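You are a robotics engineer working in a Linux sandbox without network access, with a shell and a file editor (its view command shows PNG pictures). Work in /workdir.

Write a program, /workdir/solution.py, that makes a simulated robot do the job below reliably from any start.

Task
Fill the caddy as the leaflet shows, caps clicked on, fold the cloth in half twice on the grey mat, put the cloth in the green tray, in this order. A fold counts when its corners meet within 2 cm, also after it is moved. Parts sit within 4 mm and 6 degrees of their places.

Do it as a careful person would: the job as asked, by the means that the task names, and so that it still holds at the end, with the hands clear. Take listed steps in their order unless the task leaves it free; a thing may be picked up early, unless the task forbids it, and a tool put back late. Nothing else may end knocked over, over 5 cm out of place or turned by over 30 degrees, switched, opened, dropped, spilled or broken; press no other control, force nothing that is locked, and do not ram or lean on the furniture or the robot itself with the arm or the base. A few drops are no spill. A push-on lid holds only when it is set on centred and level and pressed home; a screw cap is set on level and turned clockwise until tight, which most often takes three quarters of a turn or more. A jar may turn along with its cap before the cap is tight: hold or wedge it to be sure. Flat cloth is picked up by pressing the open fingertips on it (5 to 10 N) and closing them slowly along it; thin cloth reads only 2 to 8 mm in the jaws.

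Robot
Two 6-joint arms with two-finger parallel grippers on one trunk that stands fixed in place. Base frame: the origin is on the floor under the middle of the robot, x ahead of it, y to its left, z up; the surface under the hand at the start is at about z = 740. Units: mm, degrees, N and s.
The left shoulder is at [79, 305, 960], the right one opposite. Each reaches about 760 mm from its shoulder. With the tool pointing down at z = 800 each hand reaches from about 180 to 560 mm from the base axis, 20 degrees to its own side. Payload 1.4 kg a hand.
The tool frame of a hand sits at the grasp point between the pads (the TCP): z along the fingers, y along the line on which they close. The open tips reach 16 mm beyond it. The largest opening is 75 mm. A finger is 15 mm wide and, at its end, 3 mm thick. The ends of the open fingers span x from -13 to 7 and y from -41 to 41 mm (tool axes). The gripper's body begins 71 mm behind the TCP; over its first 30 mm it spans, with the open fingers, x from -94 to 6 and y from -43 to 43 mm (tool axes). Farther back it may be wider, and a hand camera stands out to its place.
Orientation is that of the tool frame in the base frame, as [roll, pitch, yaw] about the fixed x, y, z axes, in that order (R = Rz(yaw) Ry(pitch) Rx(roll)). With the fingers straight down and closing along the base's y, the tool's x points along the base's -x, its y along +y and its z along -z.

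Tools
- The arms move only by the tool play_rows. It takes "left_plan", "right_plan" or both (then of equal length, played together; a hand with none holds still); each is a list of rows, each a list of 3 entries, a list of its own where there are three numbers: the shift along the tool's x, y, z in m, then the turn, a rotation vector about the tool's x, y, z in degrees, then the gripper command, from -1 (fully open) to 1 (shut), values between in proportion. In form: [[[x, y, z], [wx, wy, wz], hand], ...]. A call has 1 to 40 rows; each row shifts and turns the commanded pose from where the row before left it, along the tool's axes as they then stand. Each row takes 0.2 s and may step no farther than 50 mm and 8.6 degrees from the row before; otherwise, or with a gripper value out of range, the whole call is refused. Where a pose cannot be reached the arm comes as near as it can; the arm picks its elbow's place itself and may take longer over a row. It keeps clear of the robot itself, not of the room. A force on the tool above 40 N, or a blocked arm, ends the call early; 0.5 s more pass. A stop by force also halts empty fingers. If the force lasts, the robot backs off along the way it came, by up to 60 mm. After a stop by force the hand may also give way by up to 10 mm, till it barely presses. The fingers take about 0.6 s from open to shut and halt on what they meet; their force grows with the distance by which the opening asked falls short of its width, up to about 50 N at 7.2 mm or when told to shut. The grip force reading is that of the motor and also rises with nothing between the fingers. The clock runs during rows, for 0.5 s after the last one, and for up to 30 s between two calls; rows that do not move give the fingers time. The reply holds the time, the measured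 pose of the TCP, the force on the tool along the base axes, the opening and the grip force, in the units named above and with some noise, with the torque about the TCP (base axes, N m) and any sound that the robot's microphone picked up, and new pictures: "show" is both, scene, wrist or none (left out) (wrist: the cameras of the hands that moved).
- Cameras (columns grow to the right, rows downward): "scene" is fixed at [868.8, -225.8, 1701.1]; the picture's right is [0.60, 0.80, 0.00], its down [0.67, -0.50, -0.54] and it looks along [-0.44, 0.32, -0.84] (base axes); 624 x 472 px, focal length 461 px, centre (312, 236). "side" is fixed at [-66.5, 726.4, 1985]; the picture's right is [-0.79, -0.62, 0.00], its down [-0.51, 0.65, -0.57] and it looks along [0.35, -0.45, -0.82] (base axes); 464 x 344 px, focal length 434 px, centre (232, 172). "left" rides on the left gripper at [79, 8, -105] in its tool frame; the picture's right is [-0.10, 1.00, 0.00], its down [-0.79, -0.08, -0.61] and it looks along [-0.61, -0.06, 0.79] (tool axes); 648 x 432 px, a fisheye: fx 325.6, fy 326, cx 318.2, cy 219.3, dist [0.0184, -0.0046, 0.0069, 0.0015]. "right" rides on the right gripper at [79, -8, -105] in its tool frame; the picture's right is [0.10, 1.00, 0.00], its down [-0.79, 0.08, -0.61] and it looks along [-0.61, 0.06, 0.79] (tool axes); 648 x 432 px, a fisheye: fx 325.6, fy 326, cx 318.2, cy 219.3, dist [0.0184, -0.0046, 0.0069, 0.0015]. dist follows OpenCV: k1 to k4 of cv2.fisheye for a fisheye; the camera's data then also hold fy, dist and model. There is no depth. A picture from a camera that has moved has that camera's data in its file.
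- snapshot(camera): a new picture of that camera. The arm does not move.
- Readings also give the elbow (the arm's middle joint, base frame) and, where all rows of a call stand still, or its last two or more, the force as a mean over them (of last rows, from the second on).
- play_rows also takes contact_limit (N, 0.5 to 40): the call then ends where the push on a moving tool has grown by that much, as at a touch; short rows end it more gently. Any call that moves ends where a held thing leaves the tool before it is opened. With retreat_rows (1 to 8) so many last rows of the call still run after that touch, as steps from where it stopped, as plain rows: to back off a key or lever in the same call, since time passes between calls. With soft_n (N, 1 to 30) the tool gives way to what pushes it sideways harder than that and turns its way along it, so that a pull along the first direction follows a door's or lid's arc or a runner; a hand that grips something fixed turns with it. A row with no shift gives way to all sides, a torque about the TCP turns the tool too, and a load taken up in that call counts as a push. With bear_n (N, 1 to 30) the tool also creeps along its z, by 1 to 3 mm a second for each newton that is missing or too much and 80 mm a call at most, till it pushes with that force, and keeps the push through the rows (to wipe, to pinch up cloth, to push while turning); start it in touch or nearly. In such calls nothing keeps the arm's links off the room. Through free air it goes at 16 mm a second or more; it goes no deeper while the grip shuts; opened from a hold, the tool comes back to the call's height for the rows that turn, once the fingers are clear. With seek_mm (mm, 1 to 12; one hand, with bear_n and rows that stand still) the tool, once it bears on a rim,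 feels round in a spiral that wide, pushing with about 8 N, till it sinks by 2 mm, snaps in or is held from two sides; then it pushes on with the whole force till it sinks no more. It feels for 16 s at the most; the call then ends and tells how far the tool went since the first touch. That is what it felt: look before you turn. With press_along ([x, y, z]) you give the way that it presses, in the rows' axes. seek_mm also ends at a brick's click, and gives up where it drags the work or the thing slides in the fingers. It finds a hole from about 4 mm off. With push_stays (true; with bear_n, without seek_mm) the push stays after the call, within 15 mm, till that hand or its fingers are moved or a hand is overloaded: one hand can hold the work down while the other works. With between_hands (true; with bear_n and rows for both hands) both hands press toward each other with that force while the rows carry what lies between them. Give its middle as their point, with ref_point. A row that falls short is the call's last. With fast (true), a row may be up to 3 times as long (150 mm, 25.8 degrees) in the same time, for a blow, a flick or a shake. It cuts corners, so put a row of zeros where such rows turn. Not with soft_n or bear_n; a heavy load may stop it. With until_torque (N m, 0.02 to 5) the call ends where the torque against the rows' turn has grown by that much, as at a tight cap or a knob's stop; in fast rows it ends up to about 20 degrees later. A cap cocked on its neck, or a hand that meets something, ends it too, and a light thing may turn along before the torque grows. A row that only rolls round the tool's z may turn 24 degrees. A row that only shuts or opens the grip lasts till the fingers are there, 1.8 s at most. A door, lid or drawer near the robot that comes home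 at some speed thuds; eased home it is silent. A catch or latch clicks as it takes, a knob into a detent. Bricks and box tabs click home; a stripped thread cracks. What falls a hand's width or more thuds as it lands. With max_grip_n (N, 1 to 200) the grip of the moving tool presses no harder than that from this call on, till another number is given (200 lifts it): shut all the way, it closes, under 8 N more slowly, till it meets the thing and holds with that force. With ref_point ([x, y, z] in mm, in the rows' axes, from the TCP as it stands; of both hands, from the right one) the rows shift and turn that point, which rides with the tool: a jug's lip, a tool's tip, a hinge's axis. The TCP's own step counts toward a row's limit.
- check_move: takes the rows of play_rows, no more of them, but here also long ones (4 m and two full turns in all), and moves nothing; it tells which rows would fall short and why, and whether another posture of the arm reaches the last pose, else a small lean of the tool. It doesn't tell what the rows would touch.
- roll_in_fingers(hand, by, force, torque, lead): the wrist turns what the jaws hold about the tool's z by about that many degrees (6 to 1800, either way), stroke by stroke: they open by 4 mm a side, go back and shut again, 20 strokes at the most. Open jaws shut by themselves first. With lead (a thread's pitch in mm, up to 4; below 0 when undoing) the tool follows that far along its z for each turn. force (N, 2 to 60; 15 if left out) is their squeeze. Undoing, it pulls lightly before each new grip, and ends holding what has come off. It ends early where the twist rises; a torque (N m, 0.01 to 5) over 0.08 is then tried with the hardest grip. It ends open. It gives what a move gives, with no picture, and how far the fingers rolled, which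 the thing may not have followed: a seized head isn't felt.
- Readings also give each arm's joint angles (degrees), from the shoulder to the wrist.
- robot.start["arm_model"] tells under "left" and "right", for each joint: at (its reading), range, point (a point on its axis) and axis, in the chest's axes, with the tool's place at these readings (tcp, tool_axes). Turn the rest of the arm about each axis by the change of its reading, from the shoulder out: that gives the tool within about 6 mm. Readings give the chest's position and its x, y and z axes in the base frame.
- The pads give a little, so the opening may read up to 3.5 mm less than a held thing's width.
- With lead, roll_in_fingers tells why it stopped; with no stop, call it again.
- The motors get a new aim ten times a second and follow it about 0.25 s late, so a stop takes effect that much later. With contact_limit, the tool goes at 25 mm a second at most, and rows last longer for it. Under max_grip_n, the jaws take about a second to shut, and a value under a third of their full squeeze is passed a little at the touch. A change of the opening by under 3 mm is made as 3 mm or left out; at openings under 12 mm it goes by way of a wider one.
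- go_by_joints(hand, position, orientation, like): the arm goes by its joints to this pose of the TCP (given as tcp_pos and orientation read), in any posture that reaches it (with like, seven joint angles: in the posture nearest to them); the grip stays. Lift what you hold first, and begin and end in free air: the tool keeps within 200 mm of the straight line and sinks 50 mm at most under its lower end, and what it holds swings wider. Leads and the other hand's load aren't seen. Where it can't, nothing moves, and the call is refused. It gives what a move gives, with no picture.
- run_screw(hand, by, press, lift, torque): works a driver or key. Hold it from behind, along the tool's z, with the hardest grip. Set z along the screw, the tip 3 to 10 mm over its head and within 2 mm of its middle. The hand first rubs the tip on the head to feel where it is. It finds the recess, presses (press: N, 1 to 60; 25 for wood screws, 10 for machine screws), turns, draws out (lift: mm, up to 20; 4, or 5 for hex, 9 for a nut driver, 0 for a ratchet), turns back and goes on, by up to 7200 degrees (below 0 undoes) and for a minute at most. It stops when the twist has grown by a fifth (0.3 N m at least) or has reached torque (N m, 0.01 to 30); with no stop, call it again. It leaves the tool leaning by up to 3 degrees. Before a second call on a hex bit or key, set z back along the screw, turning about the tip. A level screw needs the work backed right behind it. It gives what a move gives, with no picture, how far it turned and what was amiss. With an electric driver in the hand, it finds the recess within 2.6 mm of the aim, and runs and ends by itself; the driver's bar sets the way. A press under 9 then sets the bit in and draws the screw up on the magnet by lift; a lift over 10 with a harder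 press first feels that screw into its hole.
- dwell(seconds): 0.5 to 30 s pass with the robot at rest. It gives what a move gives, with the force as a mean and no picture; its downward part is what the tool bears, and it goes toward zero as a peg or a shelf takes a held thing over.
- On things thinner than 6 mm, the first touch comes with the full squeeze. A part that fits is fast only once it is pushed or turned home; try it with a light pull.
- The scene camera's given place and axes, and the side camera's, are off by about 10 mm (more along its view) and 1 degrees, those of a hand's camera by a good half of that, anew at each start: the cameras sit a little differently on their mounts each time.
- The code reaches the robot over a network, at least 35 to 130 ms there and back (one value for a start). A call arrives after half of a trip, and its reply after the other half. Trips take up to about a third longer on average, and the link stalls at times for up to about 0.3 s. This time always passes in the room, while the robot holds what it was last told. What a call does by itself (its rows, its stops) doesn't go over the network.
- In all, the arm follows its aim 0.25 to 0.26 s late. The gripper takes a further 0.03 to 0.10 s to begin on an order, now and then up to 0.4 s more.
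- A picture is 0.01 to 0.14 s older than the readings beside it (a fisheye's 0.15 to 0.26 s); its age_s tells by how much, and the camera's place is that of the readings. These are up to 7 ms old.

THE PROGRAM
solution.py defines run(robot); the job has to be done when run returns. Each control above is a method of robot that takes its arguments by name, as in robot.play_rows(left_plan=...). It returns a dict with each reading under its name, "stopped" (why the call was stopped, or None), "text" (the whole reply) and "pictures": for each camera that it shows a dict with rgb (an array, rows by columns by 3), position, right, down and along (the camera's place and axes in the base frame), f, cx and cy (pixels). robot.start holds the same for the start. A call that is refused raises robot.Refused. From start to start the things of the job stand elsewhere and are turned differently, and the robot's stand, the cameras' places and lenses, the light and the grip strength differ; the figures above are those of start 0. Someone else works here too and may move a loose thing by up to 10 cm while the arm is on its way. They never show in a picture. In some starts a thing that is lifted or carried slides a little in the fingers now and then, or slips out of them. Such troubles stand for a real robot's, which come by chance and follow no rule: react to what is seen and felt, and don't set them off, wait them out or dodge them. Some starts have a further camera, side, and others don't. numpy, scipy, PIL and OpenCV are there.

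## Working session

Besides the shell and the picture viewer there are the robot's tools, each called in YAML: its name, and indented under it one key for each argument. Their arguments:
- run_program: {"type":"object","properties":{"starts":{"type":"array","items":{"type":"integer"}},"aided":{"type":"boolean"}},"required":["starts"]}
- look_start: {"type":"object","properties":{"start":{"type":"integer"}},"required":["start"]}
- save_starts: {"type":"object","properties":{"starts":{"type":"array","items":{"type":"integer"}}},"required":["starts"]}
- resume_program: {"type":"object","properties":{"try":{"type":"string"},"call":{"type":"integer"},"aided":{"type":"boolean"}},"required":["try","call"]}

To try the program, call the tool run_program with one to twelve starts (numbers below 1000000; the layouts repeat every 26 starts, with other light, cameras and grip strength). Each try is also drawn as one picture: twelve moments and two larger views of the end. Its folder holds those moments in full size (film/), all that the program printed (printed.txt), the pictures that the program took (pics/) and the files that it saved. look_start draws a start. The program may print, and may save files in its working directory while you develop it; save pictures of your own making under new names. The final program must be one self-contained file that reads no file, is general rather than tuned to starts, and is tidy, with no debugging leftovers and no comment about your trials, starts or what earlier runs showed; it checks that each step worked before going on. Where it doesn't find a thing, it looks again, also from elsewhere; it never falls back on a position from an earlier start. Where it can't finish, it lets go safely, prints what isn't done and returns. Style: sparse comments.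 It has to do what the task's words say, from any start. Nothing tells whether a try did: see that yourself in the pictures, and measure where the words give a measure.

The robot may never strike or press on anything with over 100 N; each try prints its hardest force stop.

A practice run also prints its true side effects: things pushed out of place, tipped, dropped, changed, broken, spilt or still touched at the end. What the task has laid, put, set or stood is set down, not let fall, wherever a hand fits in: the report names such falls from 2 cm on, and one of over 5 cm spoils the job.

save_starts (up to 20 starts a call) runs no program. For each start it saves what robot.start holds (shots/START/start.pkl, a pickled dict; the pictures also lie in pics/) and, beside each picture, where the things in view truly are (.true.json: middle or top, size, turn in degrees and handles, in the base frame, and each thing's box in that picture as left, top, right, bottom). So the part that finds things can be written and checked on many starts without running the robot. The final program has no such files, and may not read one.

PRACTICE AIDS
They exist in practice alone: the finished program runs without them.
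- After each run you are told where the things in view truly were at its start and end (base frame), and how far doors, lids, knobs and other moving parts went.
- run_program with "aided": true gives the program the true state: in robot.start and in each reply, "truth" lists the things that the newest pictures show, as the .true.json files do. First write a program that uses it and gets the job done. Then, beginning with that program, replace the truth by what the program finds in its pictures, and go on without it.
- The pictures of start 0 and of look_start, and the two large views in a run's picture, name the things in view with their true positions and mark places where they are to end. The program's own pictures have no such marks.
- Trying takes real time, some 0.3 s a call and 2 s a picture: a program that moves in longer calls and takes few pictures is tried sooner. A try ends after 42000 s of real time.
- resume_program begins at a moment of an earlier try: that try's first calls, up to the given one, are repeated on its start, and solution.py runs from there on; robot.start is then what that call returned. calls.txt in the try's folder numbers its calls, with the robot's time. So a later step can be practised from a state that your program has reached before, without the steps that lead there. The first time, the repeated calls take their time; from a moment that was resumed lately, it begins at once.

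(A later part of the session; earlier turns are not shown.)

```bash
cd /workdir && grep -n "DECK\|POCKET\|^ERASER\|^CADDY" -A1 src/f_things.py | head -50; cat src/g_motion.py; ls runs/165_start51/c_4* | head -20
```

```text
4:FLOOR, DECK, HOLE_DEPTH = 4., 20., 40.
5:POCKET, RING = np.array([-27., -20., FLOOR]), np.array([61., -20., FLOOR])
6-MARKER_LENGTH, CAP_LENGTH, CAP_SEAT = 128., 40., 100.
--
73:ERASER = Shape(brick(54.3, 21.9, 29.8), [box(-54.5, 54.5, -22.2, 22.2, 0, 30)],
74-               np.array([[x, y, 15.5, 15.5] for x in np.linspace(-42, 42, 6) for y in (-9, 9)]))
75:CADDY = Shape(painted(np.concatenate([rim(circle(*hole, 9.5, 16), 9) for hole in HOLES.values()] + [
76:    rim(rectangle(-90, 90, 10, 50, 46), 5, -1), rim(circle(*RING[:2], DECK, 20.3), 9), rim(rectangle(-84, 30, -44.5, 4.5, DECK), 5),
77:    rim(rectangle(-90, 90, -50, 40, DECK), 5, -1)])),
78:    [box(-90, 90, 10, 50, 0, 46), box(-90, 90, -50, 10, 0, DECK)],
79-    np.array([[x, y, 20., 20.] for x in np.linspace(-75, 75, 7) for y in (-34, 0, 34)]))
PARK = {'left': np.array([10., -28., 98., 85., 0., 0.]), 'right': np.array([-25., -28., 98., 85., 0., 0.])}
EFFORT = np.array([1.5, 1.5, 1., .7, .7, .4])
ROBOT = [box(-100, 170, -430, 430, 785, 860), rod(860, 1800, 50)] + [rod(-100, 40, 62).at(Pose(p)) for p in SHOULDER.values()]


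def jaw(width):
    return float(np.clip(1 - 2 * width / OPEN, -1, 1))


def resample(values, times):
    return np.stack([np.interp(times, np.arange(len(values)), column) for column in np.transpose(values)], -1)


class Motion:
    """Moves the arms among the obstacles."""

    def __init__(self, robot):
        self.robot = robot
        self.left, self.right = self.arms = [Arm(side, robot.start) for side in ('left', 'right')]
        self.fixtures, self.things = [], []
        self.chance = np.random.default_rng(1)
        self.snaps = 0

    def other(self, arm):
        return self.right if arm is self.left else self.left

    def scenery(self, skip=()):
        return [solid for thing in self.things if thing not in skip and all(thing is not arm.held for arm in self.arms)
                for solid in thing.solids()]

    def obstacles(self, arm, skip=()):
        return self.fixtures + [solid.at(arm.base) for solid in ROBOT] + self.scenery(skip)

    def play(self, orders, grips=None, **options):
        """Sends each arm its motor orders, cut into rows that the robot accepts."""
        if not all(np.isfinite(o).all() for o in orders.values()):
            raise Stuck('a pose is out of reach')
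        orders = {arm: np.clip(o, Q_LOW + .3, Q_HIGH - .3) for arm, o in orders.items()}
        sizes = [np.maximum(norm(shift) / 42, norm(swing) / 7.5) for shift, swing in (arm.steps(o) for arm, o in orders.items())]
        times = np.concatenate([k + np.arange(1, n + 1) / n for k, n in enumerate(np.max(sizes, 0).astype(int) + 1)])
        rows = {arm: resample(np.c_[np.r_[[arm.order], o], np.r_[arm.grip, [arm.grip] * len(o) if grips is None else grips]], times)
                for arm, o in orders.items()}
        for part in np.array_split(np.arange(len(times)), (len(times) + 39) // 40):
            plans = {arm.side + '_plan': arm.rows(r[part, :6], r[part, 6]) for arm, r in rows.items()}
            try:
                reply = self.robot.play_rows(**plans, **options)
            except self.robot.Refused as refusal:
                raise Stuck(str(refusal))
            self.snaps += any(line.startswith('heard') and ('snap' in line or 'click' in line) for line in reply['text'].splitlines())
            for arm, r in rows.items():
                arm.order, arm.grip = r[part[-1], :6], r[part[-1], 6]
                arm.read(reply)
            if reply['stopped'] or 'fell short' in reply['text'] or 'out of reach' in reply['text']:
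                for arm in rows:
                    arm.order = arm.q.copy()
                raise (Slipped if 'held thing' in reply['text'] else Halted)(reply['stopped'] or 'a pose was out of reach')
        return reply

    def follow(self, paths, free=True):
        """Takes the arms along paths of joint angles; in free air, what they miss corrects the next orders."""
        self.play({arm: arm.orders(path) for arm, path in paths.items()})
        for arm, path in paths.items():
            if free:
                arm.order = arm.order + .4 * np.clip(arm.q - path[-1], -1.5, 1.5)

    def glide(self, arm, goal, step=20., free=True):
        path = arm.line(goal, step)
        if arm.slack(path).min() < -1:
            raise Stuck('a straight move is out of reach')
        self.follow({arm: path}, free)

    def nudge(self, arm, shift, point=(0., 0., 0.), rows=1, free=True):
        """Shifts a point of the tool a little, by the three strong joints, which move more finely than the wrist."""
        change = np.linalg.solve(arm.levers(point)[:, :3], shift)
        moved = np.r_[np.abs(change) > .025, [False] * 3]
        path = arm.q + np.outer(np.arange(1, rows + 1) / rows, np.r_[change, 0, 0, 0] * moved)
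        self.play({arm: np.where(moved, arm.orders(path), arm.order)})
        if free:
            arm.order = arm.order + .5 * moved * np.clip(arm.q - path[-1], -1, 1)

    def settle(self, arm, target, point=(0., 0., 0.), within=.7, tries=4):
        for _ in range(tries):
            miss = target - (arm.tool() * Pose(point)).p
            if norm(miss * [1, 1, .5]) < within:
                break
            self.nudge(arm, miss, point, int(norm(miss) / 10) + 1)

    def grip(self, arm, width, rows=4, **options):
        for _ in range(3):
            with suppress(Halted):
                return self.play({arm: [arm.order] * rows}, [jaw(width)] * rows, **options)
        raise Stuck('the fingers do not move')

    def bearing_on(self, arm, force, point):
        """Motor orders with which a point of the tool pushes with a force on what it touches."""
        give = np.degrees(force @ arm.levers(point)) / STIFFNESS
        arm.lead = np.sign(give)
        return arm.q + give + STICTION * np.tanh(give / .3)

    def look(self, arm):
        reply = self.play({arm: [arm.order]}, show='wrist')
        return View(arm, reply['pictures'][arm.side]['rgb'])

    def route(self, arm, goal, margin=25.):
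        """Joint angles to pass on a free way to the goal."""
        solids, load = self.obstacles(arm) + self.other(arm).solids(), arm.load()
        ends = np.array([arm.q, goal])
        tools = arm.tool(ends)
        near = gap(solids, arm.balls(ends, arm.opening, load), margin)
        if near[1] < -8:
            raise Stuck('something is in the way of the arm')

        def clear(q):
            way = norm(arm.tool(q).p[:, None] - tools.p)
            need = np.minimum((near + .2 * way).min(1), margin) - 2
            return (gap(solids, arm.balls(q, arm.opening, load), margin) >= need) & (arm.slack(q) >= min(0, arm.slack(ends).min()))

        nodes = [ends - [0, lift, 0, 0, 0, 0] for lift in (5, 10, 17, 25, 35)]
        nodes += [arm.joints(tools.shifted(way * d)) for d in (30, 70, 130) for way in (UP, -tools.R[..., 2], UP - tools.R[..., 2])]
        nodes += [np.c_[ends[:, 0], [PARK[arm.side][1:]] * 2]]
        nodes += [ends - [0, 12, 0, 0, 0, 0] + self.chance.normal(0, 12, (2, 6)) / EFFORT for _ in range(20)]
        nodes = np.concatenate(nodes)
        nodes = nodes[arm.slack(nodes) > 0]
        nodes = np.r_[ends, nodes[clear(nodes)]]
        cost, passed = norm((nodes[:, None] - nodes) * EFFORT) + 4, set()
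        while True:
            length, before = sparse.csgraph.dijkstra(cost, False, 1, True)
            if np.isinf(length[0]):
                raise Stuck('there is no free way for the arm')
            way = [0]
            while way[-1] != 1:
                way.append(before[way[-1]])
            for a, b in zip(way, way[1:]):
                if (a, b) not in passed and not clear(np.linspace(nodes[a], nodes[b], int(cost[a, b] / 1.5) + 2)).all():
                    cost[a, b] = cost[b, a] = 0
                    break
                passed.add((a, b))
            else:
                return nodes[way[1:]]

    def travel(self, arm, goal):
        if np.abs(goal - arm.q).max() > 1:
            self.follow({arm: arm.sweep(self.route(arm, goal))})

    def park(self, arm):
        self.travel(arm, PARK[arm.side])
runs/165_start51/c_401_base.jpg
runs/165_start51/c_403_put.jpg
runs/165_start51/c_408_put.jpg
runs/165_start51/c_413_put.jpg
runs/165_start51/c_418_put.jpg
runs/165_start51/c_424_put.jpg
runs/165_start51/c_439_put.jpg
runs/165_start51/c_445_put.jpg
runs/165_start51/c_451_put.jpg
runs/165_start51/c_457_put.jpg
runs/165_start51/c_463_put.jpg
runs/165_start51/c_478_put.jpg
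runs/165_start51/c_495_pre.jpg
```

```bash
cd /workdir && cat cv.sh; ./cv.sh 3 '165_start51/c_40*' ; cat t103.py
```

```text
#!/bin/bash
# cv.sh cols globs... : montage of scene crops (round the cloth) and wrist pictures
python3 - "$@" <<'PY'
import glob,cv2,sys,numpy as np
from mont import mont
F=[f for g in sys.argv[2:] for f in sorted(glob.glob('runs/'+g),key=lambda f:(f.split('/')[1],f.split('/')[-1][2:]))];ims=[]
for f in F:
    im=cv2.imread(f)
    if '/s_' in f:
        b,g,r=np.moveaxis(im.astype(float),-1,0);n,_,st,c=cv2.connectedComponentsWithStats(np.uint8((b>1.5*r)&(b>1.1*g)&(b>40)));k=1+st[1:,4].argmax() if n>1 else 0;w=int(max(st[k,2],st[k,3],90)*.7)
        x,y=int(st[k,0]+st[k,2]/2),int(st[k,1]+st[k,3]/2);im=cv2.resize(cv2.copyMakeBorder(im,w,w,w,w,0)[y:y+2*w,x:x+2*w],(300,300),interpolation=cv2.INTER_CUBIC)
    else: im=cv2.resize(im[0:400,124:524],(300,300))
    ims.append(np.uint8(255*(im/255.)**.8))
mont(ims,int(sys.argv[1]),'tmp/a.png',1,[f[5:8]+'.'+f.split('/')[1].split('start')[1]+f.split('/')[-1][1:-4] for f in F])
PY
from off import *
for run in sys.argv[1:]:
    d='runs/'+run;b=bench(run,'survey');L=load(d+'/log.pkl');S=load(d+'/states.pkl');R={n:r for n,_,_,r in L}
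    prev=None
    for n,_,A,T,_ in S:
        q,o,held,hold=A[0]
        if held!='eraser':
            prev=(n,Pose(*T['eraser'][:2])) if 'eraser' in T else None; k=0; continue
        k+=1
        if k>2: continue
        hold=Pose(*hold);b.left.read(R[n]);P=b.left.tool()*hold
        t=[t for t in R[n]['truth'] if 'eraser' in t['name']]
        g=[m for m,nm,kw,r in L if m>prev[0] and 'max_grip_n' in kw][0];b.left.read(R[g]);h0=b.left.tool().inv()*prev[1]
        if (h0.R.T@hold.R)[0,0]<0: h0=h0*flat(0,0,0,180)
        print(run,n,'open',o,'skew(thing axes)',turn_of(hold.R.T@h0.R).round(),'pad at',(hold.inv()*Pose(PAD)).p.round(),'| tilt %.0f yaw %.0f'%(np.degrees(np.arccos(P.R[2,2])),bearing(P.R[:,0])%180),t and (t[0].get('tilt'),t[0]['yaw']%180))
```

View /workdir/tmp/a.png

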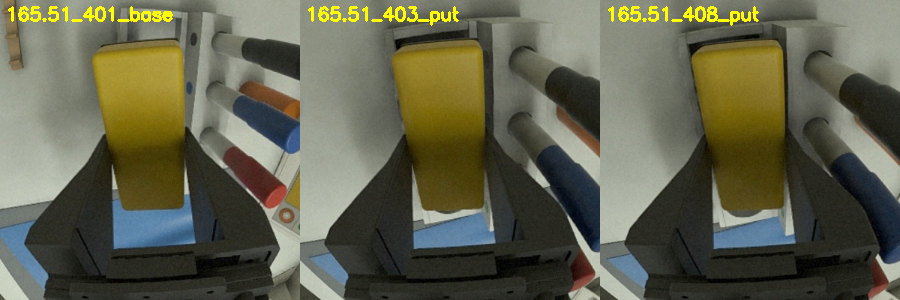

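```bash
cd /workdir && sed -n 1,178p src/d_view.py; sed -n 1,135p src/f_things.py
```

```text
class Lens:
    """A hand's fisheye camera."""

    def __init__(self, picture):
        self.K = np.array([picture['f'], picture['fy'], picture['cx'], picture['cy']], float)
        self.dist = np.r_[np.array(picture['dist'], float)[::-1], 1.]
        self.size = picture['rgb'].shape[:2]
        self.cast, self.level = np.ones(3, np.float32), 170.

    def pixels(self, X):
        r = np.maximum(np.hypot(X[..., 0], X[..., 1]), 1e-9)
        angle = np.minimum(np.arctan2(r, X[..., 2]), 1.6)
        return self.K[2:] + self.K[:2] * X[..., :2] * (angle * np.polyval(self.dist, angle ** 2) / r)[..., None]

    def rays(self, uv):
        xy = (uv - self.K[2:]) / self.K[:2]
        angle = bent = np.maximum(norm(xy), 1e-9)
        for _ in range(6):
            angle = bent / np.polyval(self.dist, angle ** 2)
        return np.concatenate([xy * (np.sin(angle) / bent)[..., None], np.cos(angle)[..., None]], -1)


def sample(image, uv):
    flat_ = uv.reshape(-1, 2).astype(np.float32)
    padded = np.r_[flat_, np.zeros((-len(flat_) % 512 + 512, 2), np.float32)].reshape(-1, 512, 2)
    values = cv2.remap(image, padded, None, cv2.INTER_LINEAR)
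    return values.reshape((-1,) + image.shape[2:])[:len(flat_)].reshape(uv.shape[:-1] + image.shape[2:])


class View:
    """A picture from a hand's camera, with the arm's state when it was taken."""

    def __init__(self, arm, rgb):
        self.arm, self.lens, self.rgb = arm, arm.lens, rgb
        self.q, self.opening = arm.q.copy(), arm.opening
        self.update()

    def update(self):
        self.tool = self.arm.tool(self.q)
        self.pose = self.tool * self.arm.mount

    def pixels(self, points):
        return self.lens.pixels((points - self.pose.p) @ self.pose.R)

    def ground(self, uv, z):
        ray = self.lens.rays(np.asarray(uv, float)) @ self.pose.R.T
        return self.pose.p + ray * ((z - self.pose.p[2]) / np.minimum(ray[..., 2:], -1e-3))

    @cached_property
    def clear(self):
        """The pixels that the hand leaves free."""
        covered = np.zeros(self.lens.size, np.uint8)
        body = np.concatenate([along([[x, -60, -68], [x, 60, -68]], 10) for x in (10, -94)])
        for part in [finger_points(self.opening, sign, 4) for sign in (-1, 1)] + [body]:
            uv = self.lens.pixels(self.arm.mount.inv().carry(part))
            cv2.fillConvexPoly(covered, cv2.convexHull(np.round(uv).astype(np.int32)), 1)
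        v, u = np.indices(covered.shape)
        covered[(np.hypot(u - self.lens.K[2], v - self.lens.K[3]) > 350) | (v > 395)] = 1
        return 1 - cv2.dilate(covered, np.ones((9, 9), np.uint8), borderValue=1)

    def sees(self, points):
        return sample(self.clear, self.pixels(points)) > 0

    def white(self):
        """The colour of the brightest part of the table in view."""
        grid = np.stack(np.meshgrid(np.arange(0, self.lens.size[1], 4), np.arange(0, self.lens.size[0], 4)), -1)
        spots = self.ground(grid, TABLE)
        values = self.rgb[::4, ::4][(self.clear[::4, ::4] > 0) & (norm(spots - self.pose.p) < 900)].astype(np.float32)
        if len(values) < 100:
            return self.lens.level * self.lens.cast
        level = (values / self.lens.cast).min(1)
        return np.median(values[level >= np.percentile(level, 85)], 0)

    @cached_property
    def colour(self):
        """The picture scaled so that the table is about 1, 1, 1."""
        level = max((self.white() / self.lens.cast).max(), .65 * self.lens.level)
        return (self.rgb / (self.lens.cast * level)).astype(np.float32)

    @cached_property
    def dullness(self):
        """Low on all that is dark or coloured."""
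        return cv2.GaussianBlur(self.colour ** 1.5, (0, 0), .6).min(2)

    def edges(self, outline, reach):
        """Looks for each point of an outline (point, tangent, way to the brighter side) across the edge."""
        points = outline[:, 0]
        uv = self.pixels(points)
        tangent = unit(self.pixels(points + .1 * outline[:, 1]) - uv)
        normal = tangent[:, ::-1] * [1, -1]
        normal *= np.sign(np.sum(normal * (self.pixels(points + .1 * outline[:, 2]) - uv), 1))[:, None]
        steps = np.arange(-reach - 1.5, reach + 1.6, .5)
        lines = uv[:, None] + steps[:, None] * normal[:, None]
        profile = sum(sample(self.dullness, lines + k * tangent[:, None]) for k in (-1, 0, 1)) / 3
        free = sample(self.clear, lines)
        slope = (profile[:, 4:] - profile[:, :-4]) * free[:, 4:] * free[:, :-4]
        rows = np.arange(len(uv))
        peaks = (slope[:, 1:-1] >= slope[:, 2:]) & (slope[:, 1:-1] > slope[:, :-2])
        best = 1 + (peaks * slope[:, 1:-1] / (1 + (steps[3:-3] / reach) ** 2)).argmax(1)
        before, top, after = (slope[rows, best + k] for k in (-1, 0, 1))
        offset = steps[best + 2] + .5 * np.clip((after - before) / np.maximum(4 * top - 2 * before - 2 * after, 1e-6), -.5, .5)
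        return uv + offset[:, None] * normal, normal, top * peaks[rows, best - 1] / (profile[rows, best + 4] + .3)


def rim(corners, step, bright=1.):
    """Outline of a level, anticlockwise polygon; brighter outside, or inside."""
    corners = np.asarray(corners, float)
    parts = []
    for a, b in zip(corners, np.roll(corners, -1, 0)):
        n = max(int(norm(b - a) / step), 1)
        points = a + (b - a) * ((np.arange(n) + .5) / n)[:, None]
        parts.append(np.stack(np.broadcast_arrays(points, unit(b - a), bright * np.cross(unit(b - a), UP)), 1))
    return np.concatenate(parts)


def rectangle(x0, x1, y0, y1, z):
    return np.array([[x0, y0, z], [x1, y0, z], [x1, y1, z], [x0, y1, z]], float)


def circle(x, y, z, radius, n=24):
    return [x, y, z] + radius * rot(2, np.arange(n) * 360 / n)[..., 0]


def placed(outline, pose):
    return outline @ pose.R.T + np.array([pose.p, [0, 0, 0], [0, 0, 0]])


class Map:
    """A grid over the table, for pictures as from straight above."""

    def __init__(self, x0, x1, y0, y1, step):
        self.step, self.corner = step, np.array([x0, y0], float)
        self.xy = np.stack(np.meshgrid(np.arange(x0, x1, step), np.arange(y0, y1, step), indexing='ij'), -1).astype(float)

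    def spots(self, z):
        return np.dstack([self.xy, np.full(self.xy.shape[:2], z)])

    def layers(self, views, z):
        """Each view's colours at that height; NaN where it sees nothing."""
        layers = []
        for view in views:
            uv = view.pixels(self.spots(z))
            layers.append(np.where(sample(view.clear, uv)[..., None] > 0, sample(view.colour, uv), np.nan))
        return np.array(layers)

    def search(self, terms, yaws):
        """Best place and yaw of a pattern: terms pair an evidence map with a weight function of x and y."""
        best = np.full(self.xy.shape[:2], -np.inf, np.float32), np.zeros(self.xy.shape[:2])
        for yaw in yaws:
            score = 0
            for evidence, radius, weight in terms:
                ticks = np.arange(-int(radius / self.step), int(radius / self.step) + 1) * self.step
                x, y = np.moveaxis(np.stack(np.meshgrid(ticks, ticks, indexing='ij'), -1) @ rot(2, yaw)[:2, :2], -1, 0)
                score = score + cv2.filter2D(np.float32(evidence), -1, np.float32(weight(x, y)), borderType=cv2.BORDER_CONSTANT)
            best[1][score > best[0]] = yaw
            np.maximum(best[0], score, out=best[0])
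        return best

    def peaks(self, scores, yaws, count, apart):
        scores, found = scores.copy(), []
        for _ in range(count):
            i = np.unravel_index(scores.argmax(), scores.shape)
            found.append((float(scores[i]), *self.xy[i], yaws[i]))
            scores[norm(self.xy - self.xy[i]) < apart] = -np.inf
        return found


def share(region):
    return region / max(region.sum(), 1)


def consensus(values, quantile=.5, least=1):
    """A quantile over the views that see each spot; 0 where too few do."""
    count = np.sum(~np.isnan(values), 0)
    index = np.maximum(count - 1, 0) * quantile
    ordered = np.sort(values, 0)
    middle = sum(np.take_along_axis(ordered, f(index).astype(int)[None], 0)[0] for f in (np.floor, np.ceil)) / 2
    return np.where(count >= least, middle, 0)
INKS = ('black', 'blue', 'red', 'green')
HUES = {'red': (1, 11), 'orange': (24, 9), 'yellow': (46, 9), 'green': (137, 25), 'blue': (226, 7.5), 'cloth': (214, 14)}
HOLES = {ink: np.array([-66. + 44 * k, 30., 46.]) for k, ink in enumerate(INKS)}
FLOOR, DECK, HOLE_DEPTH = 4., 20., 40.
POCKET, RING = np.array([-27., -20., FLOOR]), np.array([61., -20., FLOOR])
MARKER_LENGTH, CAP_LENGTH, CAP_SEAT = 128., 40., 100.
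BLOOM = .5
RACK_BARS = (16, 27), (75, 88)


def painted(outline):
    """Edges that show from wherever they can be seen."""
    return np.concatenate([outline, outline[:, 2:], -outline[:, 2:]], 1)


def creases(points, tangent, one, other):
    """Edges that show only as the silhouette between two faces."""
    return np.stack(np.broadcast_arrays(points, tangent, one + other, one, other), -2).reshape(-1, 5, 3)


def lathe(profile, ends):
    """Edges of a coloured piece of revolution; each end is 'free' or borders on 'white'."""
    out, step = rot(2, np.arange(48) * 7.5)[..., 0], rot(2, 3.75)
    z, r = np.array(profile, float).T
    sides = [unit(out * (z[k + 1] - z[k]) - UP * (r[k + 1] - r[k])) for k in range(len(z) - 1)]
    edges = []
    for k, side in enumerate(sides):
        a, b = out * r[k] + UP * z[k], out * r[k + 1] + UP * z[k + 1]
        n = int((z[k + 1] - z[k]) / 2)
        edges += [creases(a + (b - a) * (i + .5) / n, unit(b - a), side @ step, side @ step.T) for i in range(n)]
    for k, sign in ((0, -1), (-1, 1)):
        points, tangent, away = (out * r[k] + UP * z[k])[::2], np.cross(UP, out)[::2], sign * UP
        if ends[k] == 'free':
            edges.append(creases(points, tangent, sides[k][::2], away))
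        elif ends[k] == 'white':
            edges.append(painted(np.stack(np.broadcast_arrays(points, tangent, away), 1)))
    return np.concatenate(edges)


def brick(x, y, z):
    edges = []
    for height, face in ((0, -UP), (z, UP)):
        points, tangent, side = np.moveaxis(rim(rectangle(-x, x, -y, y, height), 4), 1, 0)
        edges.append(creases(points, tangent, side, face))
    for a, b in ((1, 1), (1, -1), (-1, 1), (-1, -1)):
        edges.append(creases(np.linspace([a * x, b * y, 3], [a * x, b * y, z - 3], 6), UP, np.array([a, 0., 0.]), np.array([0., b, 0.])))
    return np.concatenate(edges)


def beads(z0, z1, radius):
    return np.array([[0, 0, z, radius] for z in np.linspace(z0 + radius, z1 - radius, int((z1 - z0) / radius))])


class Shape:
    def __init__(self, edges, solids, balls):
        self.edges, self.solids, self.balls = edges, solids, balls
        self.middle = (balls[:, :3].min(0) + balls[:, :3].max(0)) / 2

    def bottom(self, pose):
        return min(solid.at(pose).bottom() for solid in self.solids)

    def outline(self, eye):
        sight = eye - self.edges[:, 0]
        return self.edges[np.sum(sight * self.edges[:, 3], 1) * np.sum(sight * self.edges[:, 4], 1) < 0, :3]


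MARKER = Shape(np.r_[lathe([(0, 8.5), (21.5, 8.5)], ('free', 'white')), lathe([(79.5, 8.6), (99, 8.6)], ('white', None)),
                     lathe([(102, 7), (110, 7), (121, 3)], (None, None))],
               [rod(0, 100, 8.5), rod(100, 113, 7), rod(113, MARKER_LENGTH, 4)], np.r_[beads(0, 112, 9), beads(110, MARKER_LENGTH, 5)])
CAP = Shape(lathe([(.4, 10), (CAP_LENGTH - .4, 10)], ('free', 'free')), [rod(.4, CAP_LENGTH - .4, 10)], beads(0, CAP_LENGTH, 10))
BOTTLE = Shape(lathe([(0, 18.25), (76, 18.25), (87, 10.3)], ('free', None)), [rod(0, 82, 18.25), rod(82, 102, 11), rod(102, 117, 7)],
               np.r_[beads(0, 90, 18.25), beads(88, 117, 10)])
ERASER = Shape(brick(54.3, 21.9, 29.8), [box(-54.5, 54.5, -22.2, 22.2, 0, 30)],
               np.array([[x, y, 15.5, 15.5] for x in np.linspace(-42, 42, 6) for y in (-9, 9)]))
CADDY = Shape(painted(np.concatenate([rim(circle(*hole, 9.5, 16), 9) for hole in HOLES.values()] + [
    rim(rectangle(-90, 90, 10, 50, 46), 5, -1), rim(circle(*RING[:2], DECK, 20.3), 9), rim(rectangle(-84, 30, -44.5, 4.5, DECK), 5),
    rim(rectangle(-90, 90, -50, 40, DECK), 5, -1)])),
    [box(-90, 90, 10, 50, 0, 46), box(-90, 90, -50, 10, 0, DECK)],
    np.array([[x, y, 20., 20.] for x in np.linspace(-75, 75, 7) for y in (-34, 0, 34)]))
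TRAY = Shape(brick(101, 101, 30), [box(97, 102, -102, 102, 0, 30).at(flat(0, 0, 0, yaw)) for yaw in (0, 90, 180, 270)], np.array([[0, 0, 15., 15.]]))


class Thing:
    def __init__(self, name, shape, colour=None):
        self.name, self.shape, self.colour = name, shape, colour
        self.pose = self.base = None
        self.clicked, self.failures = False, 0

    def middle(self):
        return (self.pose * Pose(self.shape.middle)).p

    def solids(self):
        return [solid.at(self.pose) for solid in self.shape.solids] if self.pose else []


def hidden(points, eye, solids, margin):
    rays = points[:, None] + unit(eye - points)[:, None] * np.arange(2., 150, 3)[:, None]
    return gap(solids, np.dstack([rays, np.zeros(rays.shape[:2])]), 3.) < margin


def fit(shape, pose, views, spread, reaches=(8, 4, 2), others=(), frame=Pose(), about=None, alike=()):
    """Moves a shape onto its edges in the views; returns its pose and the share of its outline that was found, -1 if none is in sight.

    Edges are left out where other solids hide them, or where solids of a like colour stand behind them."""
    x, spread, about = np.zeros(7), np.r_[spread, BLOOM], pose.p if about is None else about
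    moved = lambda x: Pose(about + x[:3], turn(x[3:6])) * pose.shifted(-about)
    reaches, spare = list(reaches), 3
    while reaches:
        reach, terms, expected = reaches[0], [], 0
        for view in views:
            where = frame * moved(x)
            eye = where.inv().carry(view.pose.p[None])[0]
            outline = shape.outline(eye)
            outline = outline[view.sees(where.carry(outline[:, 0])) & ~hidden(outline[:, 0], eye, shape.solids, -.7)]
            points = where.carry(outline[:, 0])
            outline = outline[~hidden(points, view.pose.p, others, 2) & ~hidden(points, 2 * points - view.pose.p, alike, 2)]
            if len(outline):
                uv, normal, strength = view.edges(placed(outline, where), reach)
                good = strength > .025
                terms.append((view, outline[good, 0], uv[good], normal[good], np.minimum(strength[good] / .12, 1)))
                expected += len(outline)
        if expected < 12:
            return pose, -1.
        misses = lambda x: np.concatenate([np.sum((view.pixels((frame * moved(x)).carry(points)) - uv) * normal, 1) + x[6]
                                           for view, points, uv, normal, _ in terms])
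        trust, before = np.concatenate([term[-1] for term in terms]), misses(x)
        for leeway in (.6 * reach, .4 * reach, .3 * reach):
            miss = misses(x)
            weight = trust / (1 + (miss / leeway) ** 2) / .7
            J = np.stack([misses(x + 1e-3 * e) - miss for e in np.eye(7)], 1) * weight[:, None] / 1e-3
            x -= np.linalg.solve(J.T @ J + np.diag(spread ** -2), J.T @ (weight * miss) + x / spread ** 2)
        if spare and np.sum(np.abs(misses(x) - before) > .5 * reach) > .2 * expected:
            spare -= 1
        else:
            reaches.pop(0)
```

```bash
cd /workdir && cat off.py | head -80; sed -n 135,165p src/f_things.py; ls runs/165_start51/pics | head -3; grep -h "slid?" runs/16[45]_start*/out.txt | wc -l
```

```text
from lib import *
import pickle,glob,sys,time
from mont import mont
import camlib
np.set_printoptions(precision=2,suppress=True,linewidth=170)
def load(f):
    f=open(f,'rb');L=[]
    while True:
        try:L.append(pickle.load(f))
        except EOFError:return L
def start_of(d):
    st=load(d+'/log.pkl')[0][3]
    for p in st['pictures'].values(): p['rgb']=cv2.imdecode(p['png'],1)
    return st
def survey(d,side,sel=slice(None)):
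    arm=Arm(side,start_of(d));V=[]
    for s,q,o,rgb in pickle.load(open(d+'/survey.pkl','rb'))[0]:
        if s==side: arm.q,arm.opening=q,o;V.append(View(arm,rgb))
    return arm,V[sel]
def cal(s,side='left'): return pickle.load(open(f'tmp/cal_{s}_{side}.pkl','rb'))
def to_world(mat,T):
    m=T['grey mat']['top'];return mat*flat(m[0],m[1],MAT).inv()
def bench(run,tag='cal',cls=None):
    f=sorted(glob.glob(f'/workdir/runs/{run}/ck_*_{tag}_*.pkl'),key=lambda f:int(f.split('ck_')[1].split('_')[0]))[-1]
    cls=cls or globals().get('Job') or Survey
    b=cls.__new__(cls);b.__dict__.update(undump(f));return modern(b) if int(run[:3])<165 else b
def ortho(views,x0,x1,y0,y1,step,z=742):
    g=Map(x0,x1,y0,y1,step);L=g.layers(views,z)
    im=np.stack([consensus(L[...,k]) for k in (2,1,0)],-1)
    return np.ascontiguousarray(np.uint8(np.clip(im[::-1,::-1]*220,0,255))),lambda p:(int((y1-p[1])/step),int((x1-p[0])/step))
def replay(run,b,call):
    """puts the bench in its state at a look of a run; returns the view"""
    d=f'/workdir/runs/{run}';L=[(n,r) for n,name,kw,r in load(d+'/log.pkl') if name!='start' and r['pictures']]
    side=[c for n,r in L if n==call for c in r['pictures']][0];k=[n for n,r in L if side in r['pictures']].index(call)
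    f=sorted(glob.glob(f'{d}/pics/*_{side}.png'),key=lambda f:int(f.split('/')[-1].split('_')[0]));f=f[len(f)-sum(side in r['pictures'] for n,r in L)+k]
    arm=getattr(b,side);arm.read(dict(L)[call])
    if glob.glob(d+'/states.pkl'):
        n,_,A,T,b.true_cloth=[s for s in load(d+'/states.pkl') if s[0]==call][0];by={t.name:t for t in b.things}
        for a,(q,o,held,hold) in zip(b.arms,A): a.q,a.opening,a.held,a.hold=q,o,by.get(held),hold and Pose(*hold)
        for name,(p,R,base) in T.items(): by[name].pose,by[name].base=Pose(p,R),by.get(base)
    return View(arm,cv2.imread(f)[...,::-1].copy())
def modern(b):
    """turns a bench calibrated with the old rigid model into the new one"""
    for a in b.arms:
        s,w=drift(a.offsets);f=SHOULDER[a.side];a.base=a.base*(Pose(f+s,turn(np.degrees(w)))*Pose(-f)).inv()
    return b
            reaches.pop(0)
    return moved(x), float(np.sum(np.abs(misses(x)) < 1.2) / expected)


def tint(colour, name):
    """How surely pixels have that colour, from 0 to 1; NaN stays."""
    if name == 'black':
        return np.clip((.48 - colour.max(-1)) * 7, 0, 1) * np.clip((.16 - np.ptp(colour, axis=-1)) * 15, 0, 1)
    if name == 'white':
        return np.clip((colour.min(-1) - .55) * 6, 0, 1) * np.clip((.2 - np.ptp(colour, axis=-1)) * 12, 0, 1)
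    hsv = cv2.cvtColor(np.float32(np.nan_to_num(colour)).reshape(-1, 1, 3), cv2.COLOR_RGB2HSV).reshape(colour.shape)
    hue, width = HUES[name]
    return np.clip(3.5 - 3 * np.abs(wrap(hsv[..., 0] - hue)) / width, 0, 1) * np.clip((hsv[..., 1] - .22) * 7, 0, 1) + 0 * colour[..., 0]


def patch(x, y, x0, x1, half):
    return (x >= x0) & (x <= x1) & (np.abs(y) <= half)


def lying(x, y, z, yaw):
    return Pose([x, y, z], rot(2, yaw) @ rot(1, 90))


def guesses(thing, views, grid, filled, quorum, count=3):
    """Likely poses of a thing on the table, from the colours that a quorum of the views shows; filled names the caddy's markers."""
    def evidence(z, name=thing.colour):
        return consensus(tint(grid.layers(views, z), name), 1 - quorum)

    def blob(x0, x1, half, fringe=7):
        return lambda x, y: share(patch(x, y, x0, x1, half)) - .7 * share(
            patch(x, y, x0 - 2 * fringe, x1 + 2 * fringe, half + 2 * fringe) & ~patch(x, y, x0 - fringe, x1 + fringe, half + fringe))
000_left.json
000_left.png
000_right.json
55
```

```bash
cd /workdir && ls -d runs/1[56]*_start*/states.pkl | cut -d_ -f1 | uniq -c | tail -8; cat > t121.py <<'EOF'
from off import *
out=[]
for d in sorted(glob.glob('runs/16[45]_start*')):
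    run=d[5:];b=bench(run,'survey');L=load(d+'/log.pkl');S=load(d+'/states.pkl');R={n:r for n,_,_,r in L}
    by={t.name:t for t in b.things};prev=None
    LL=[(n,r) for n,name,kw,r in L if name!='start' and r['pictures']]
    F=sorted(glob.glob(f'{d}/pics/*_left.png'),key=lambda f:int(f.split('/')[-1].split('_')[0]));N=[n for n,r in LL if 'left' in r['pictures']];F=dict(zip(N,F[len(F)-len(N):]))
    for i,(n,_,A,T,_) in enumerate(S):
        q,o,held,hold=A[0]
        if not held or held=='caddy': prev=None;continue
        if n not in F: continue
        th=by[held];b.left.read(R[n]);v=View(b.left,cv2.imread(F[n])[...,::-1].copy())
        nm={'eraser':'board eraser','bottle':'board spray bottle'}.get(held,held.replace(' cap',' marker cap'))
        t=[t for t in R[n]['truth'] if t['name']==nm]
        true=v.tool.inv().carry(np.array([t[0]['centre']],float))[0] if t else np.full(3,np.nan)
        hold=Pose(*hold);after=Pose(*S[i+1][2][0][3]) if i+1<len(S) and S[i+1][2][0][2]==held else None
        m=tint(v.colour,th.colour)>.5
        out.append(dict(run=run,n=n,held=held,mask=np.packbits(m),clear=np.packbits(v.clear>0),true=true,hold=(hold.p,hold.R),after=after and (after.p,after.R),first=prev is None,uv=v.pixels((v.tool*hold).carry(th.shape.edges[:,0])),mid=th.shape.middle));prev=1
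pickle.dump(out,open('tmp/holds.pkl','wb'));print(len(out))
EOF
time python3 t121.py
```

```text
     12 runs/154
      8 runs/155
     12 runs/156
      6 runs/157
     12 runs/158
     12 runs/163
     12 runs/164
     12 runs/165
1088
real	0m37.747s
user	0m35.066s
sys	0m1.766s
```

```bash
cd /workdir && cat > t122.py <<'EOF'
from off import *
D=pickle.load(open('tmp/holds.pkl','rb'));un=lambda m:np.unpackbits(m).reshape(432,648)
rows=[]
for a,b in zip(D,D[1:]):
    if b['first'] or not b['after']: continue
    reg=np.zeros((432,648),np.uint8);cv2.fillConvexPoly(reg,cv2.convexHull(np.int32(b['uv'])),1)
    old=cv2.erode(un(a['mask'])*reg*un(b['clear']),np.ones((3,3),np.uint8));lost=(old*(1-un(b['mask']))).sum()/max(old.sum(),1)
    est=norm((Pose(*b['after'])*Pose(b['mid'])).p-(Pose(*b['hold'])*Pose(b['mid'])).p);ang=norm(turn_of(b['after'][1]@b['hold'][1].T))
    rows.append((b['held'].split()[-1],b['run'],b['n'],b['held'],lost,est,ang,norm(b['true']-a['true']),old.sum()))
for k in ('marker','cap','eraser','bottle'):
    r=[x for x in rows if x[0]==k];print(k,len(r),np.percentile([x[4] for x in r if x[5]<3.5 and x[6]<4],[50,75,90,97])*100)
    for x in r:
        if x[5]>3.5 or x[6]>4: print('   ',x[1][:3],x[1][9:],x[2],x[3],'lost %.1f%% est %.1f/%.0f true %.1f'%(x[4]*100,*x[5:8]))
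EOF
python3 t122.py
```

```text
marker 219 [ 1.11  6.01 11.34 17.47]
cap 186 [ 0.77  6.09 14.   22.83]
eraser 116 [0.01 0.05 0.56 2.16]
    164 49 423 eraser lost 6.0% est 6.8/4 true 46.3
    165 1025 413 eraser lost 0.1% est 4.6/4 true 0.5
    165 27 459 eraser lost 0.0% est 12.6/6 true 0.5
    165 49 438 eraser lost 0.6% est 3.6/2 true 2.1
    165 51 408 eraser lost 0.0% est 12.6/1 true 1.7
    165 51 413 eraser lost 0.1% est 5.6/2 true 2.1
    165 51 445 eraser lost 0.2% est 3.0/7 true 2.5
    165 51 451 eraser lost 0.8% est 4.5/2 true 2.0
    165 51 478 eraser lost 0.1% est 9.4/8 true 4.5
    165 59 393 eraser lost 3.2% est 6.6/4 true 2.7
    165 66 348 eraser lost 0.0% est 6.0/1 true 12.5
    165 66 351 eraser lost 0.0% est 4.3/5 true 0.9
    165 66 363 eraser lost 0.4% est 3.9/2 true 2.0
    165 66 385 eraser lost 0.7% est 8.1/1 true 78.5
    165 73 375 eraser lost 0.0% est 9.9/1 true 6.1
bottle 86 [0.2  0.68 1.43 8.98]
    164 68 399 bottle lost 0.1% est 1.1/7 true 0.7
    164 68 402 bottle lost 0.0% est 1.6/5 true 2.6
    164 68 405 bottle lost 0.0% est 1.7/5 true 1.5
    164 68 431 bottle lost 0.0% est 1.1/5 true 1.0
    165 49 469 bottle lost 0.0% est 1.4/6 true 16.3
    165 51 572 bottle lost 1.8% est 3.8/1 true 5.4
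```

```bash
cd /workdir && cat > t123.py <<'EOF'
from off import *
D=[d for d in pickle.load(open('tmp/holds.pkl','rb')) if d['held']=='eraser'];un=lambda m:np.unpackbits(m).reshape(432,648)
B={}
def proj(arm,hold,z0=8):
    pts=np.concatenate([rim(rectangle(-54.3,54.3,-21.9,21.9,z),4)[:,0] for z in (z0,29.8)])
    uv=arm.lens.pixels((arm.mount.inv()*hold).carry(pts));reg=np.zeros((432,648),np.uint8);cv2.fillConvexPoly(reg,cv2.convexHull(np.int32(uv.round())),1);return reg
last=None;line=''
for d in D:
    if not d['after']: continue
    arm=B.setdefault(d['run'],None) or bench(d['run'],'survey').left;B[d['run']]=arm
    c=un(d['clear']);m=un(d['mask'])*c;n,lab,st,_=cv2.connectedComponentsWithStats(m);m=np.uint8(lab==1+st[1:,4].argmax())
    x=lambda a,b:100*((a!=b)*c).sum()/((a|b)*c).sum()
    if d['first']: print(line);line='%s.%s %d:'%(d['run'][:3],d['run'][9:],d['n'])
    est=norm((Pose(*d['after'])*Pose(d['mid'])).p-(Pose(*d['hold'])*Pose(d['mid'])).p)
    line+=' %s[%s %.0f>%.0f]'%('!' if est>3.5 else '','' if d['first'] else '%.0f'%x(m,last),x(m,proj(arm,Pose(*d['hold']))),x(m,proj(arm,Pose(*d['after']))));last=m
print(line)
EOF
python3 t123.py
```

```text
164.1025 410: [ 10>10] [1 10>10] [1 10>4] [2 6>5]
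164.49 403: [ 38>38] [1 38>38] [1 38>38] [1 38>38] [1 37>37] [13 28>28] [1 28>28] [1 28>28] [1 27>27] [22 7>7] ![9 11>3] [1 3>3] [1 3>3] [1 3>3] [0 3>3] [1 3>3] [0 3>3]
164.49 456: [ 3>2] [4 5>4] [4 6>7] [5 5>5]
164.51 338: [ 5>3] [1 3>9] [1 9>8] [5 8>4] [1 4>5]
164.59 385: [ 18>16] [15 15>16]
164.64 368: [ 13>3] [2 3>9] [1 9>9]
164.66 343: [ 22>22] [1 22>22] [1 22>22]
164.66 540: [ 2>1] [2 3>2] [1 2>3] [1 3>3] [1 3>5] [1 5>4]
164.68 333: [ 8>5] [2 5>8] [2 9>9]
164.68 514: [ 2>1] [1 2>5] [1 6>3] [1 4>4] [1 4>3]
164.69 408: [ 7>3] [1 3>9] [1 9>11] [1 11>11]
164.71 350: [ 1>3] [1 4>3] [1 3>5]
164.76 337: [ 7>3] [1 3>8] [1 9>9]
165.1025 406: [ 9>3] [3 3>5] ![4 7>7] [4 4>5]
165.27 453: [ 6>13] [5 14>13] ![4 15>47] [4 46>42] [5 40>40] [1 40>41] [1 42>42]
165.27 535: [ 14>14] [6 13>14] [6 15>15] [6 15>15] [4 15>14]
165.38 362: ![ 11>4] [2 5>6] [1 6>7]
165.44 408: [ 15>7] [3 9>10] [3 9>9]
165.48 375: [ 5>3] [2 3>8] [1 8>8] [1 8>9]
165.49 431: [ 1>2] [2 2>3] ![5 6>8] [4 8>6] [3 5>5]
165.51 364: [ 3>4] [1 4>5] [1 6>7]
165.51 401: [ 3>1] [1 2>5] ![2 6>11] ![3 11>15] [4 17>14] [4 16>14] [3 15>15] [2 15>14] ![6 17>14] [3 13>14] [2 13>13] ![4 14>6]
165.51 501: [ 2>2] [1 2>3] [1 4>9] [2 10>10] [4 12>10] [1 11>10] [2 10>11] [3 12>11]
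165.59 386: [ 21>19] [19 18>20] ![19 18>24] [32 46>45]
165.66 346: [ 2>1] ![1 2>6] ![1 6>7] [3 7>5] ![3 5>8] [3 9>9] ![2 11>2] [1 2>2] [2 3>4] [2 4>3] [1 3>3]
165.73 373: ![ 8>6] ![5 10>22] [6 20>20] [3 20>20]
165.76 350: [ 5>3] [1 4>4] [1 4>4] [1 5>5]
165.77 346: [ 7>5] [2 5>8] [2 9>8]
165.77 379: [ 3>1] [1 1>2] [1 2>2]
```

```bash
cd /workdir && cat > t124.py <<'EOF'
from off import *
ims=[]
for run,n in [('165_start59',386),('165_start27',459),('165_start73',375),('164_start49',403),('165_start44',428),('165_start44',400)]:
    b=bench(run,'survey');L=load(f'runs/{run}/log.pkl');n=min(m for m,_,_,r in L if m>=n and r['pictures']);v=replay(run,b,n)
    c=v.colour;y=(np.minimum(c[...,0],c[...,1])-c[...,2])/(c.max(-1)+.3)
    im=v.rgb[...,::-1].copy();P=v.tool*b.left.hold if b.left.held else b.eraser.pose
    for u in v.pixels(P.carry(ERASER.edges[:,0])): cv2.circle(im,tuple(np.int32(u)),0,(0,0,255),1)
    ims+=[np.vstack([im[:380,150:490],cv2.cvtColor(np.uint8(np.clip(y*400,0,255)),8)[:380,150:490]])]
cv2.imwrite('tmp/a.png',np.hstack(ims))
EOF
python3 t124.py
```

```text
(no output)
```

View /workdir/tmp/a.png

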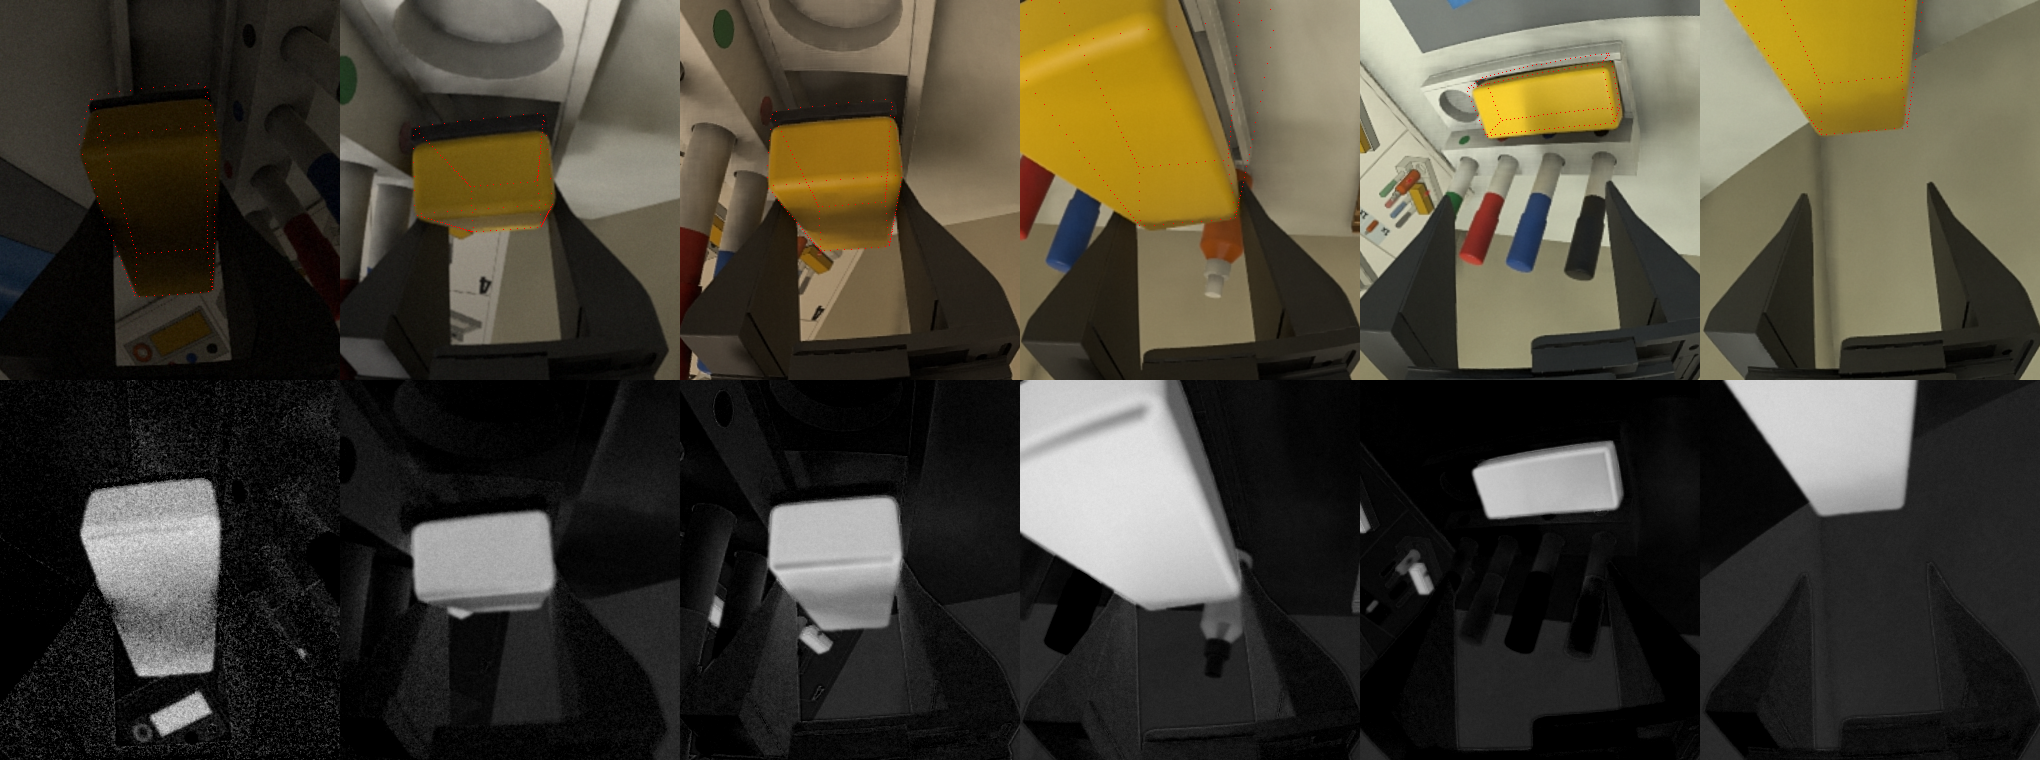

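```bash
cd /workdir && for f in d_view f_things j_hands k_caddy i_plan m_cloth l_pinch; do cp src/$f.py dev/old21_$f.txt; done; grep -n "\.edges(\|dullness" src/*.py; cat > tmp/e.py <<'EOF'
from ed import *
sub('src/d_view.py','''    def edges(self, outline, reach):
''','''    @cached_property
    def pallor(self):
        """Low on yellow alone."""
        red, green, blue = cv2.split(cv2.GaussianBlur(self.colour, (0, 0), .9))
        return 1 - 1.5 * (np.minimum(red, green) - blue) / (red + .5)

    def edges(self, outline, reach, contrast='dullness'):
''')
sub('src/d_view.py','sample(self.dullness, lines','sample(getattr(self, contrast), lines')
block('src/f_things.py','def brick(x, y, z):','def beads','''def brick(x, y, z0, z1, radius=0.):
    """Edges of a box, rounded by a radius."""
    x, y, z0, z1 = x - radius, y - radius, z0 + radius, z1 - radius
    lines = [(*np.moveaxis(rim(rectangle(-x, x, -y, y, z), 4), 1, 0), face) for z, face in ((z0, -UP), (z1, UP))]
    lines += [(np.linspace([a * x, b * y, z0 + 2], [a * x, b * y, z1 - 2], 6), UP, *np.diag([a, b, 0.])[:2]) for a, b in product((1, -1), (1, -1))]
    facet = lambda points, tangent, one, other: creases(points + radius * unit(one + other), tangent, one, other)
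    return np.concatenate([facet(points, tangent, unit(k * one + (3 - k) * other), unit((k + 1) * one + (2 - k) * other))
                           for points, tangent, one, other in lines for k in range(3)])


''')
sub('src/f_things.py','''    def __init__(self, edges, solids, balls):
        self.edges, self.solids, self.balls = edges, solids, balls''','''    def __init__(self, edges, solids, balls, contrast='dullness'):
        self.edges, self.solids, self.balls, self.contrast = edges, solids, balls, contrast''')
sub('src/f_things.py','brick(54.3, 21.9, 29.8)','brick(55, 22.5, 6, 30, 3)')
sub('src/f_things.py','for y in (-9, 9)]))',"for y in (-9, 9)]), 'pallor')")
sub('src/f_things.py','brick(101, 101, 30)','brick(101, 101, 0, 30)')
sub('src/f_things.py','view.edges(placed(outline, where), reach)','view.edges(placed(outline, where), reach, shape.contrast)')
sub('src/f_things.py','good = strength > .025',"good = strength > (.025 if shape.contrast == 'dullness' else K('ys', .1))")
EOF
PYTHONPATH=. python3 tmp/e.py; grep -n "def block" -A8 ed.py; sed -n 40,52p src/f_things.py; python3 build.py dbg cdbg full; cat > t125.py <<'EOF'
from off import *
from scipy.optimize import least_squares
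G=[]
for d in sorted(glob.glob('runs/165_start*')):
    run=d[5:];b=bench(run,'survey');txt=open(d+'/out.txt').read();import re
    n0=int(re.search(r'eraser 0 (\d+)',txt)[1]);S=load(d+'/states.pkl');V=[]
    for n,_,A,T,_ in S:
        if n>n0:
            if A[0][2]: break
            V.append(replay(run,b,n));P=b.eraser.pose
    G.append((run,V,P))
for r in (2,3,4):
  for hx,hy,z0,z1 in [(55,22.5,6,30),(55,22.5,5,30),(55,22.5,7,30),(55,22.5,8,30)]:
    sh=Shape(brick(hx,hy,z0,z1,r),ERASER.solids,ERASER.balls,'pallor');sh.solids=[box(-52,52,-20,20,9,27)];R=[]
    for run,V,P in G:
        for v in V[-2:]:
            p,s=fit(sh,P,[v],[3,3,3,2,2,2],(8,4,2,2));e=p.inv().carry(v.pose.p[None])[0];o=sh.outline(e);o=o[v.sees(p.carry(o[:,0]))]
            uv,nm,st=v.edges(placed(o,p),2,'pallor');m=np.sum((v.pixels(p.carry(o[:,0]))-uv)*nm,1)[st>.1]
            R.append((s,np.median(m),np.median(abs(m-np.median(m))),p.p[2]-740,np.median(st)))
    print(r,hx,hy,z0,z1,np.mean(R,0).round(3),np.min(R,0)[[0,4]])
EOF
python3 t125.py
```

```text
src/d_view.py:81:    def dullness(self):
src/d_view.py:94:        profile = sum(sample(self.dullness, lines + k * tangent[:, None]) for k in (-1, 0, 1)) / 3
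src/e_calib.py:96:            uv, normal, strength = view.edges(outline, reach)
src/f_things.py:118:                uv, normal, strength = view.edges(placed(outline, where), reach)
3:def block(f,start,end,new):
4-    f='/workdir/'+f;s=open(f).read();i=s.index(start);j=s.index(end,i) if end else len(s);open(f,'w').write(s[:i]+new+s[j:])
def brick(x, y, z0, z1, radius=0.):
    """Edges of a box, rounded by a radius."""
    x, y, z0, z1 = x - radius, y - radius, z0 + radius, z1 - radius
    lines = [(*np.moveaxis(rim(rectangle(-x, x, -y, y, z), 4), 1, 0), face) for z, face in ((z0, -UP), (z1, UP))]
    lines += [(np.linspace([a * x, b * y, z0 + 2], [a * x, b * y, z1 - 2], 6), UP, *np.diag([a, b, 0.])[:2]) for a, b in product((1, -1), (1, -1))]
    facet = lambda points, tangent, one, other: creases(points + radius * unit(one + other), tangent, one, other)
    return np.concatenate([facet(points, tangent, unit(k * one + (3 - k) * other), unit((k + 1) * one + (2 - k) * other))
                           for points, tangent, one, other in lines for k in range(3)])


def beads(z0, z1, radius):
    return np.array([[0, 0, z, radius] for z in np.linspace(z0 + radius, z1 - radius, int((z1 - z0) / radius))])
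Traceback (most recent call last):
  File "/workdir/t125.py", line 17, in <module>
    p,s=fit(sh,P,[v],[3,3,3,2,2,2],(8,4,2,2));e=p.inv().carry(v.pose.p[None])[0];o=sh.outline(e);o=o[v.sees(p.carry(o[:,0]))]
        ~~~^^^^^^^^^^^^^^^^^^^^^^^^^^^^^^^^^^
  File "/workdir/lib.py", line 836, in fit
    good = strength > (.025 if shape.contrast == 'dullness' else K('ys', .1))
                                                                 ^
NameError: name 'K' is not defined
```

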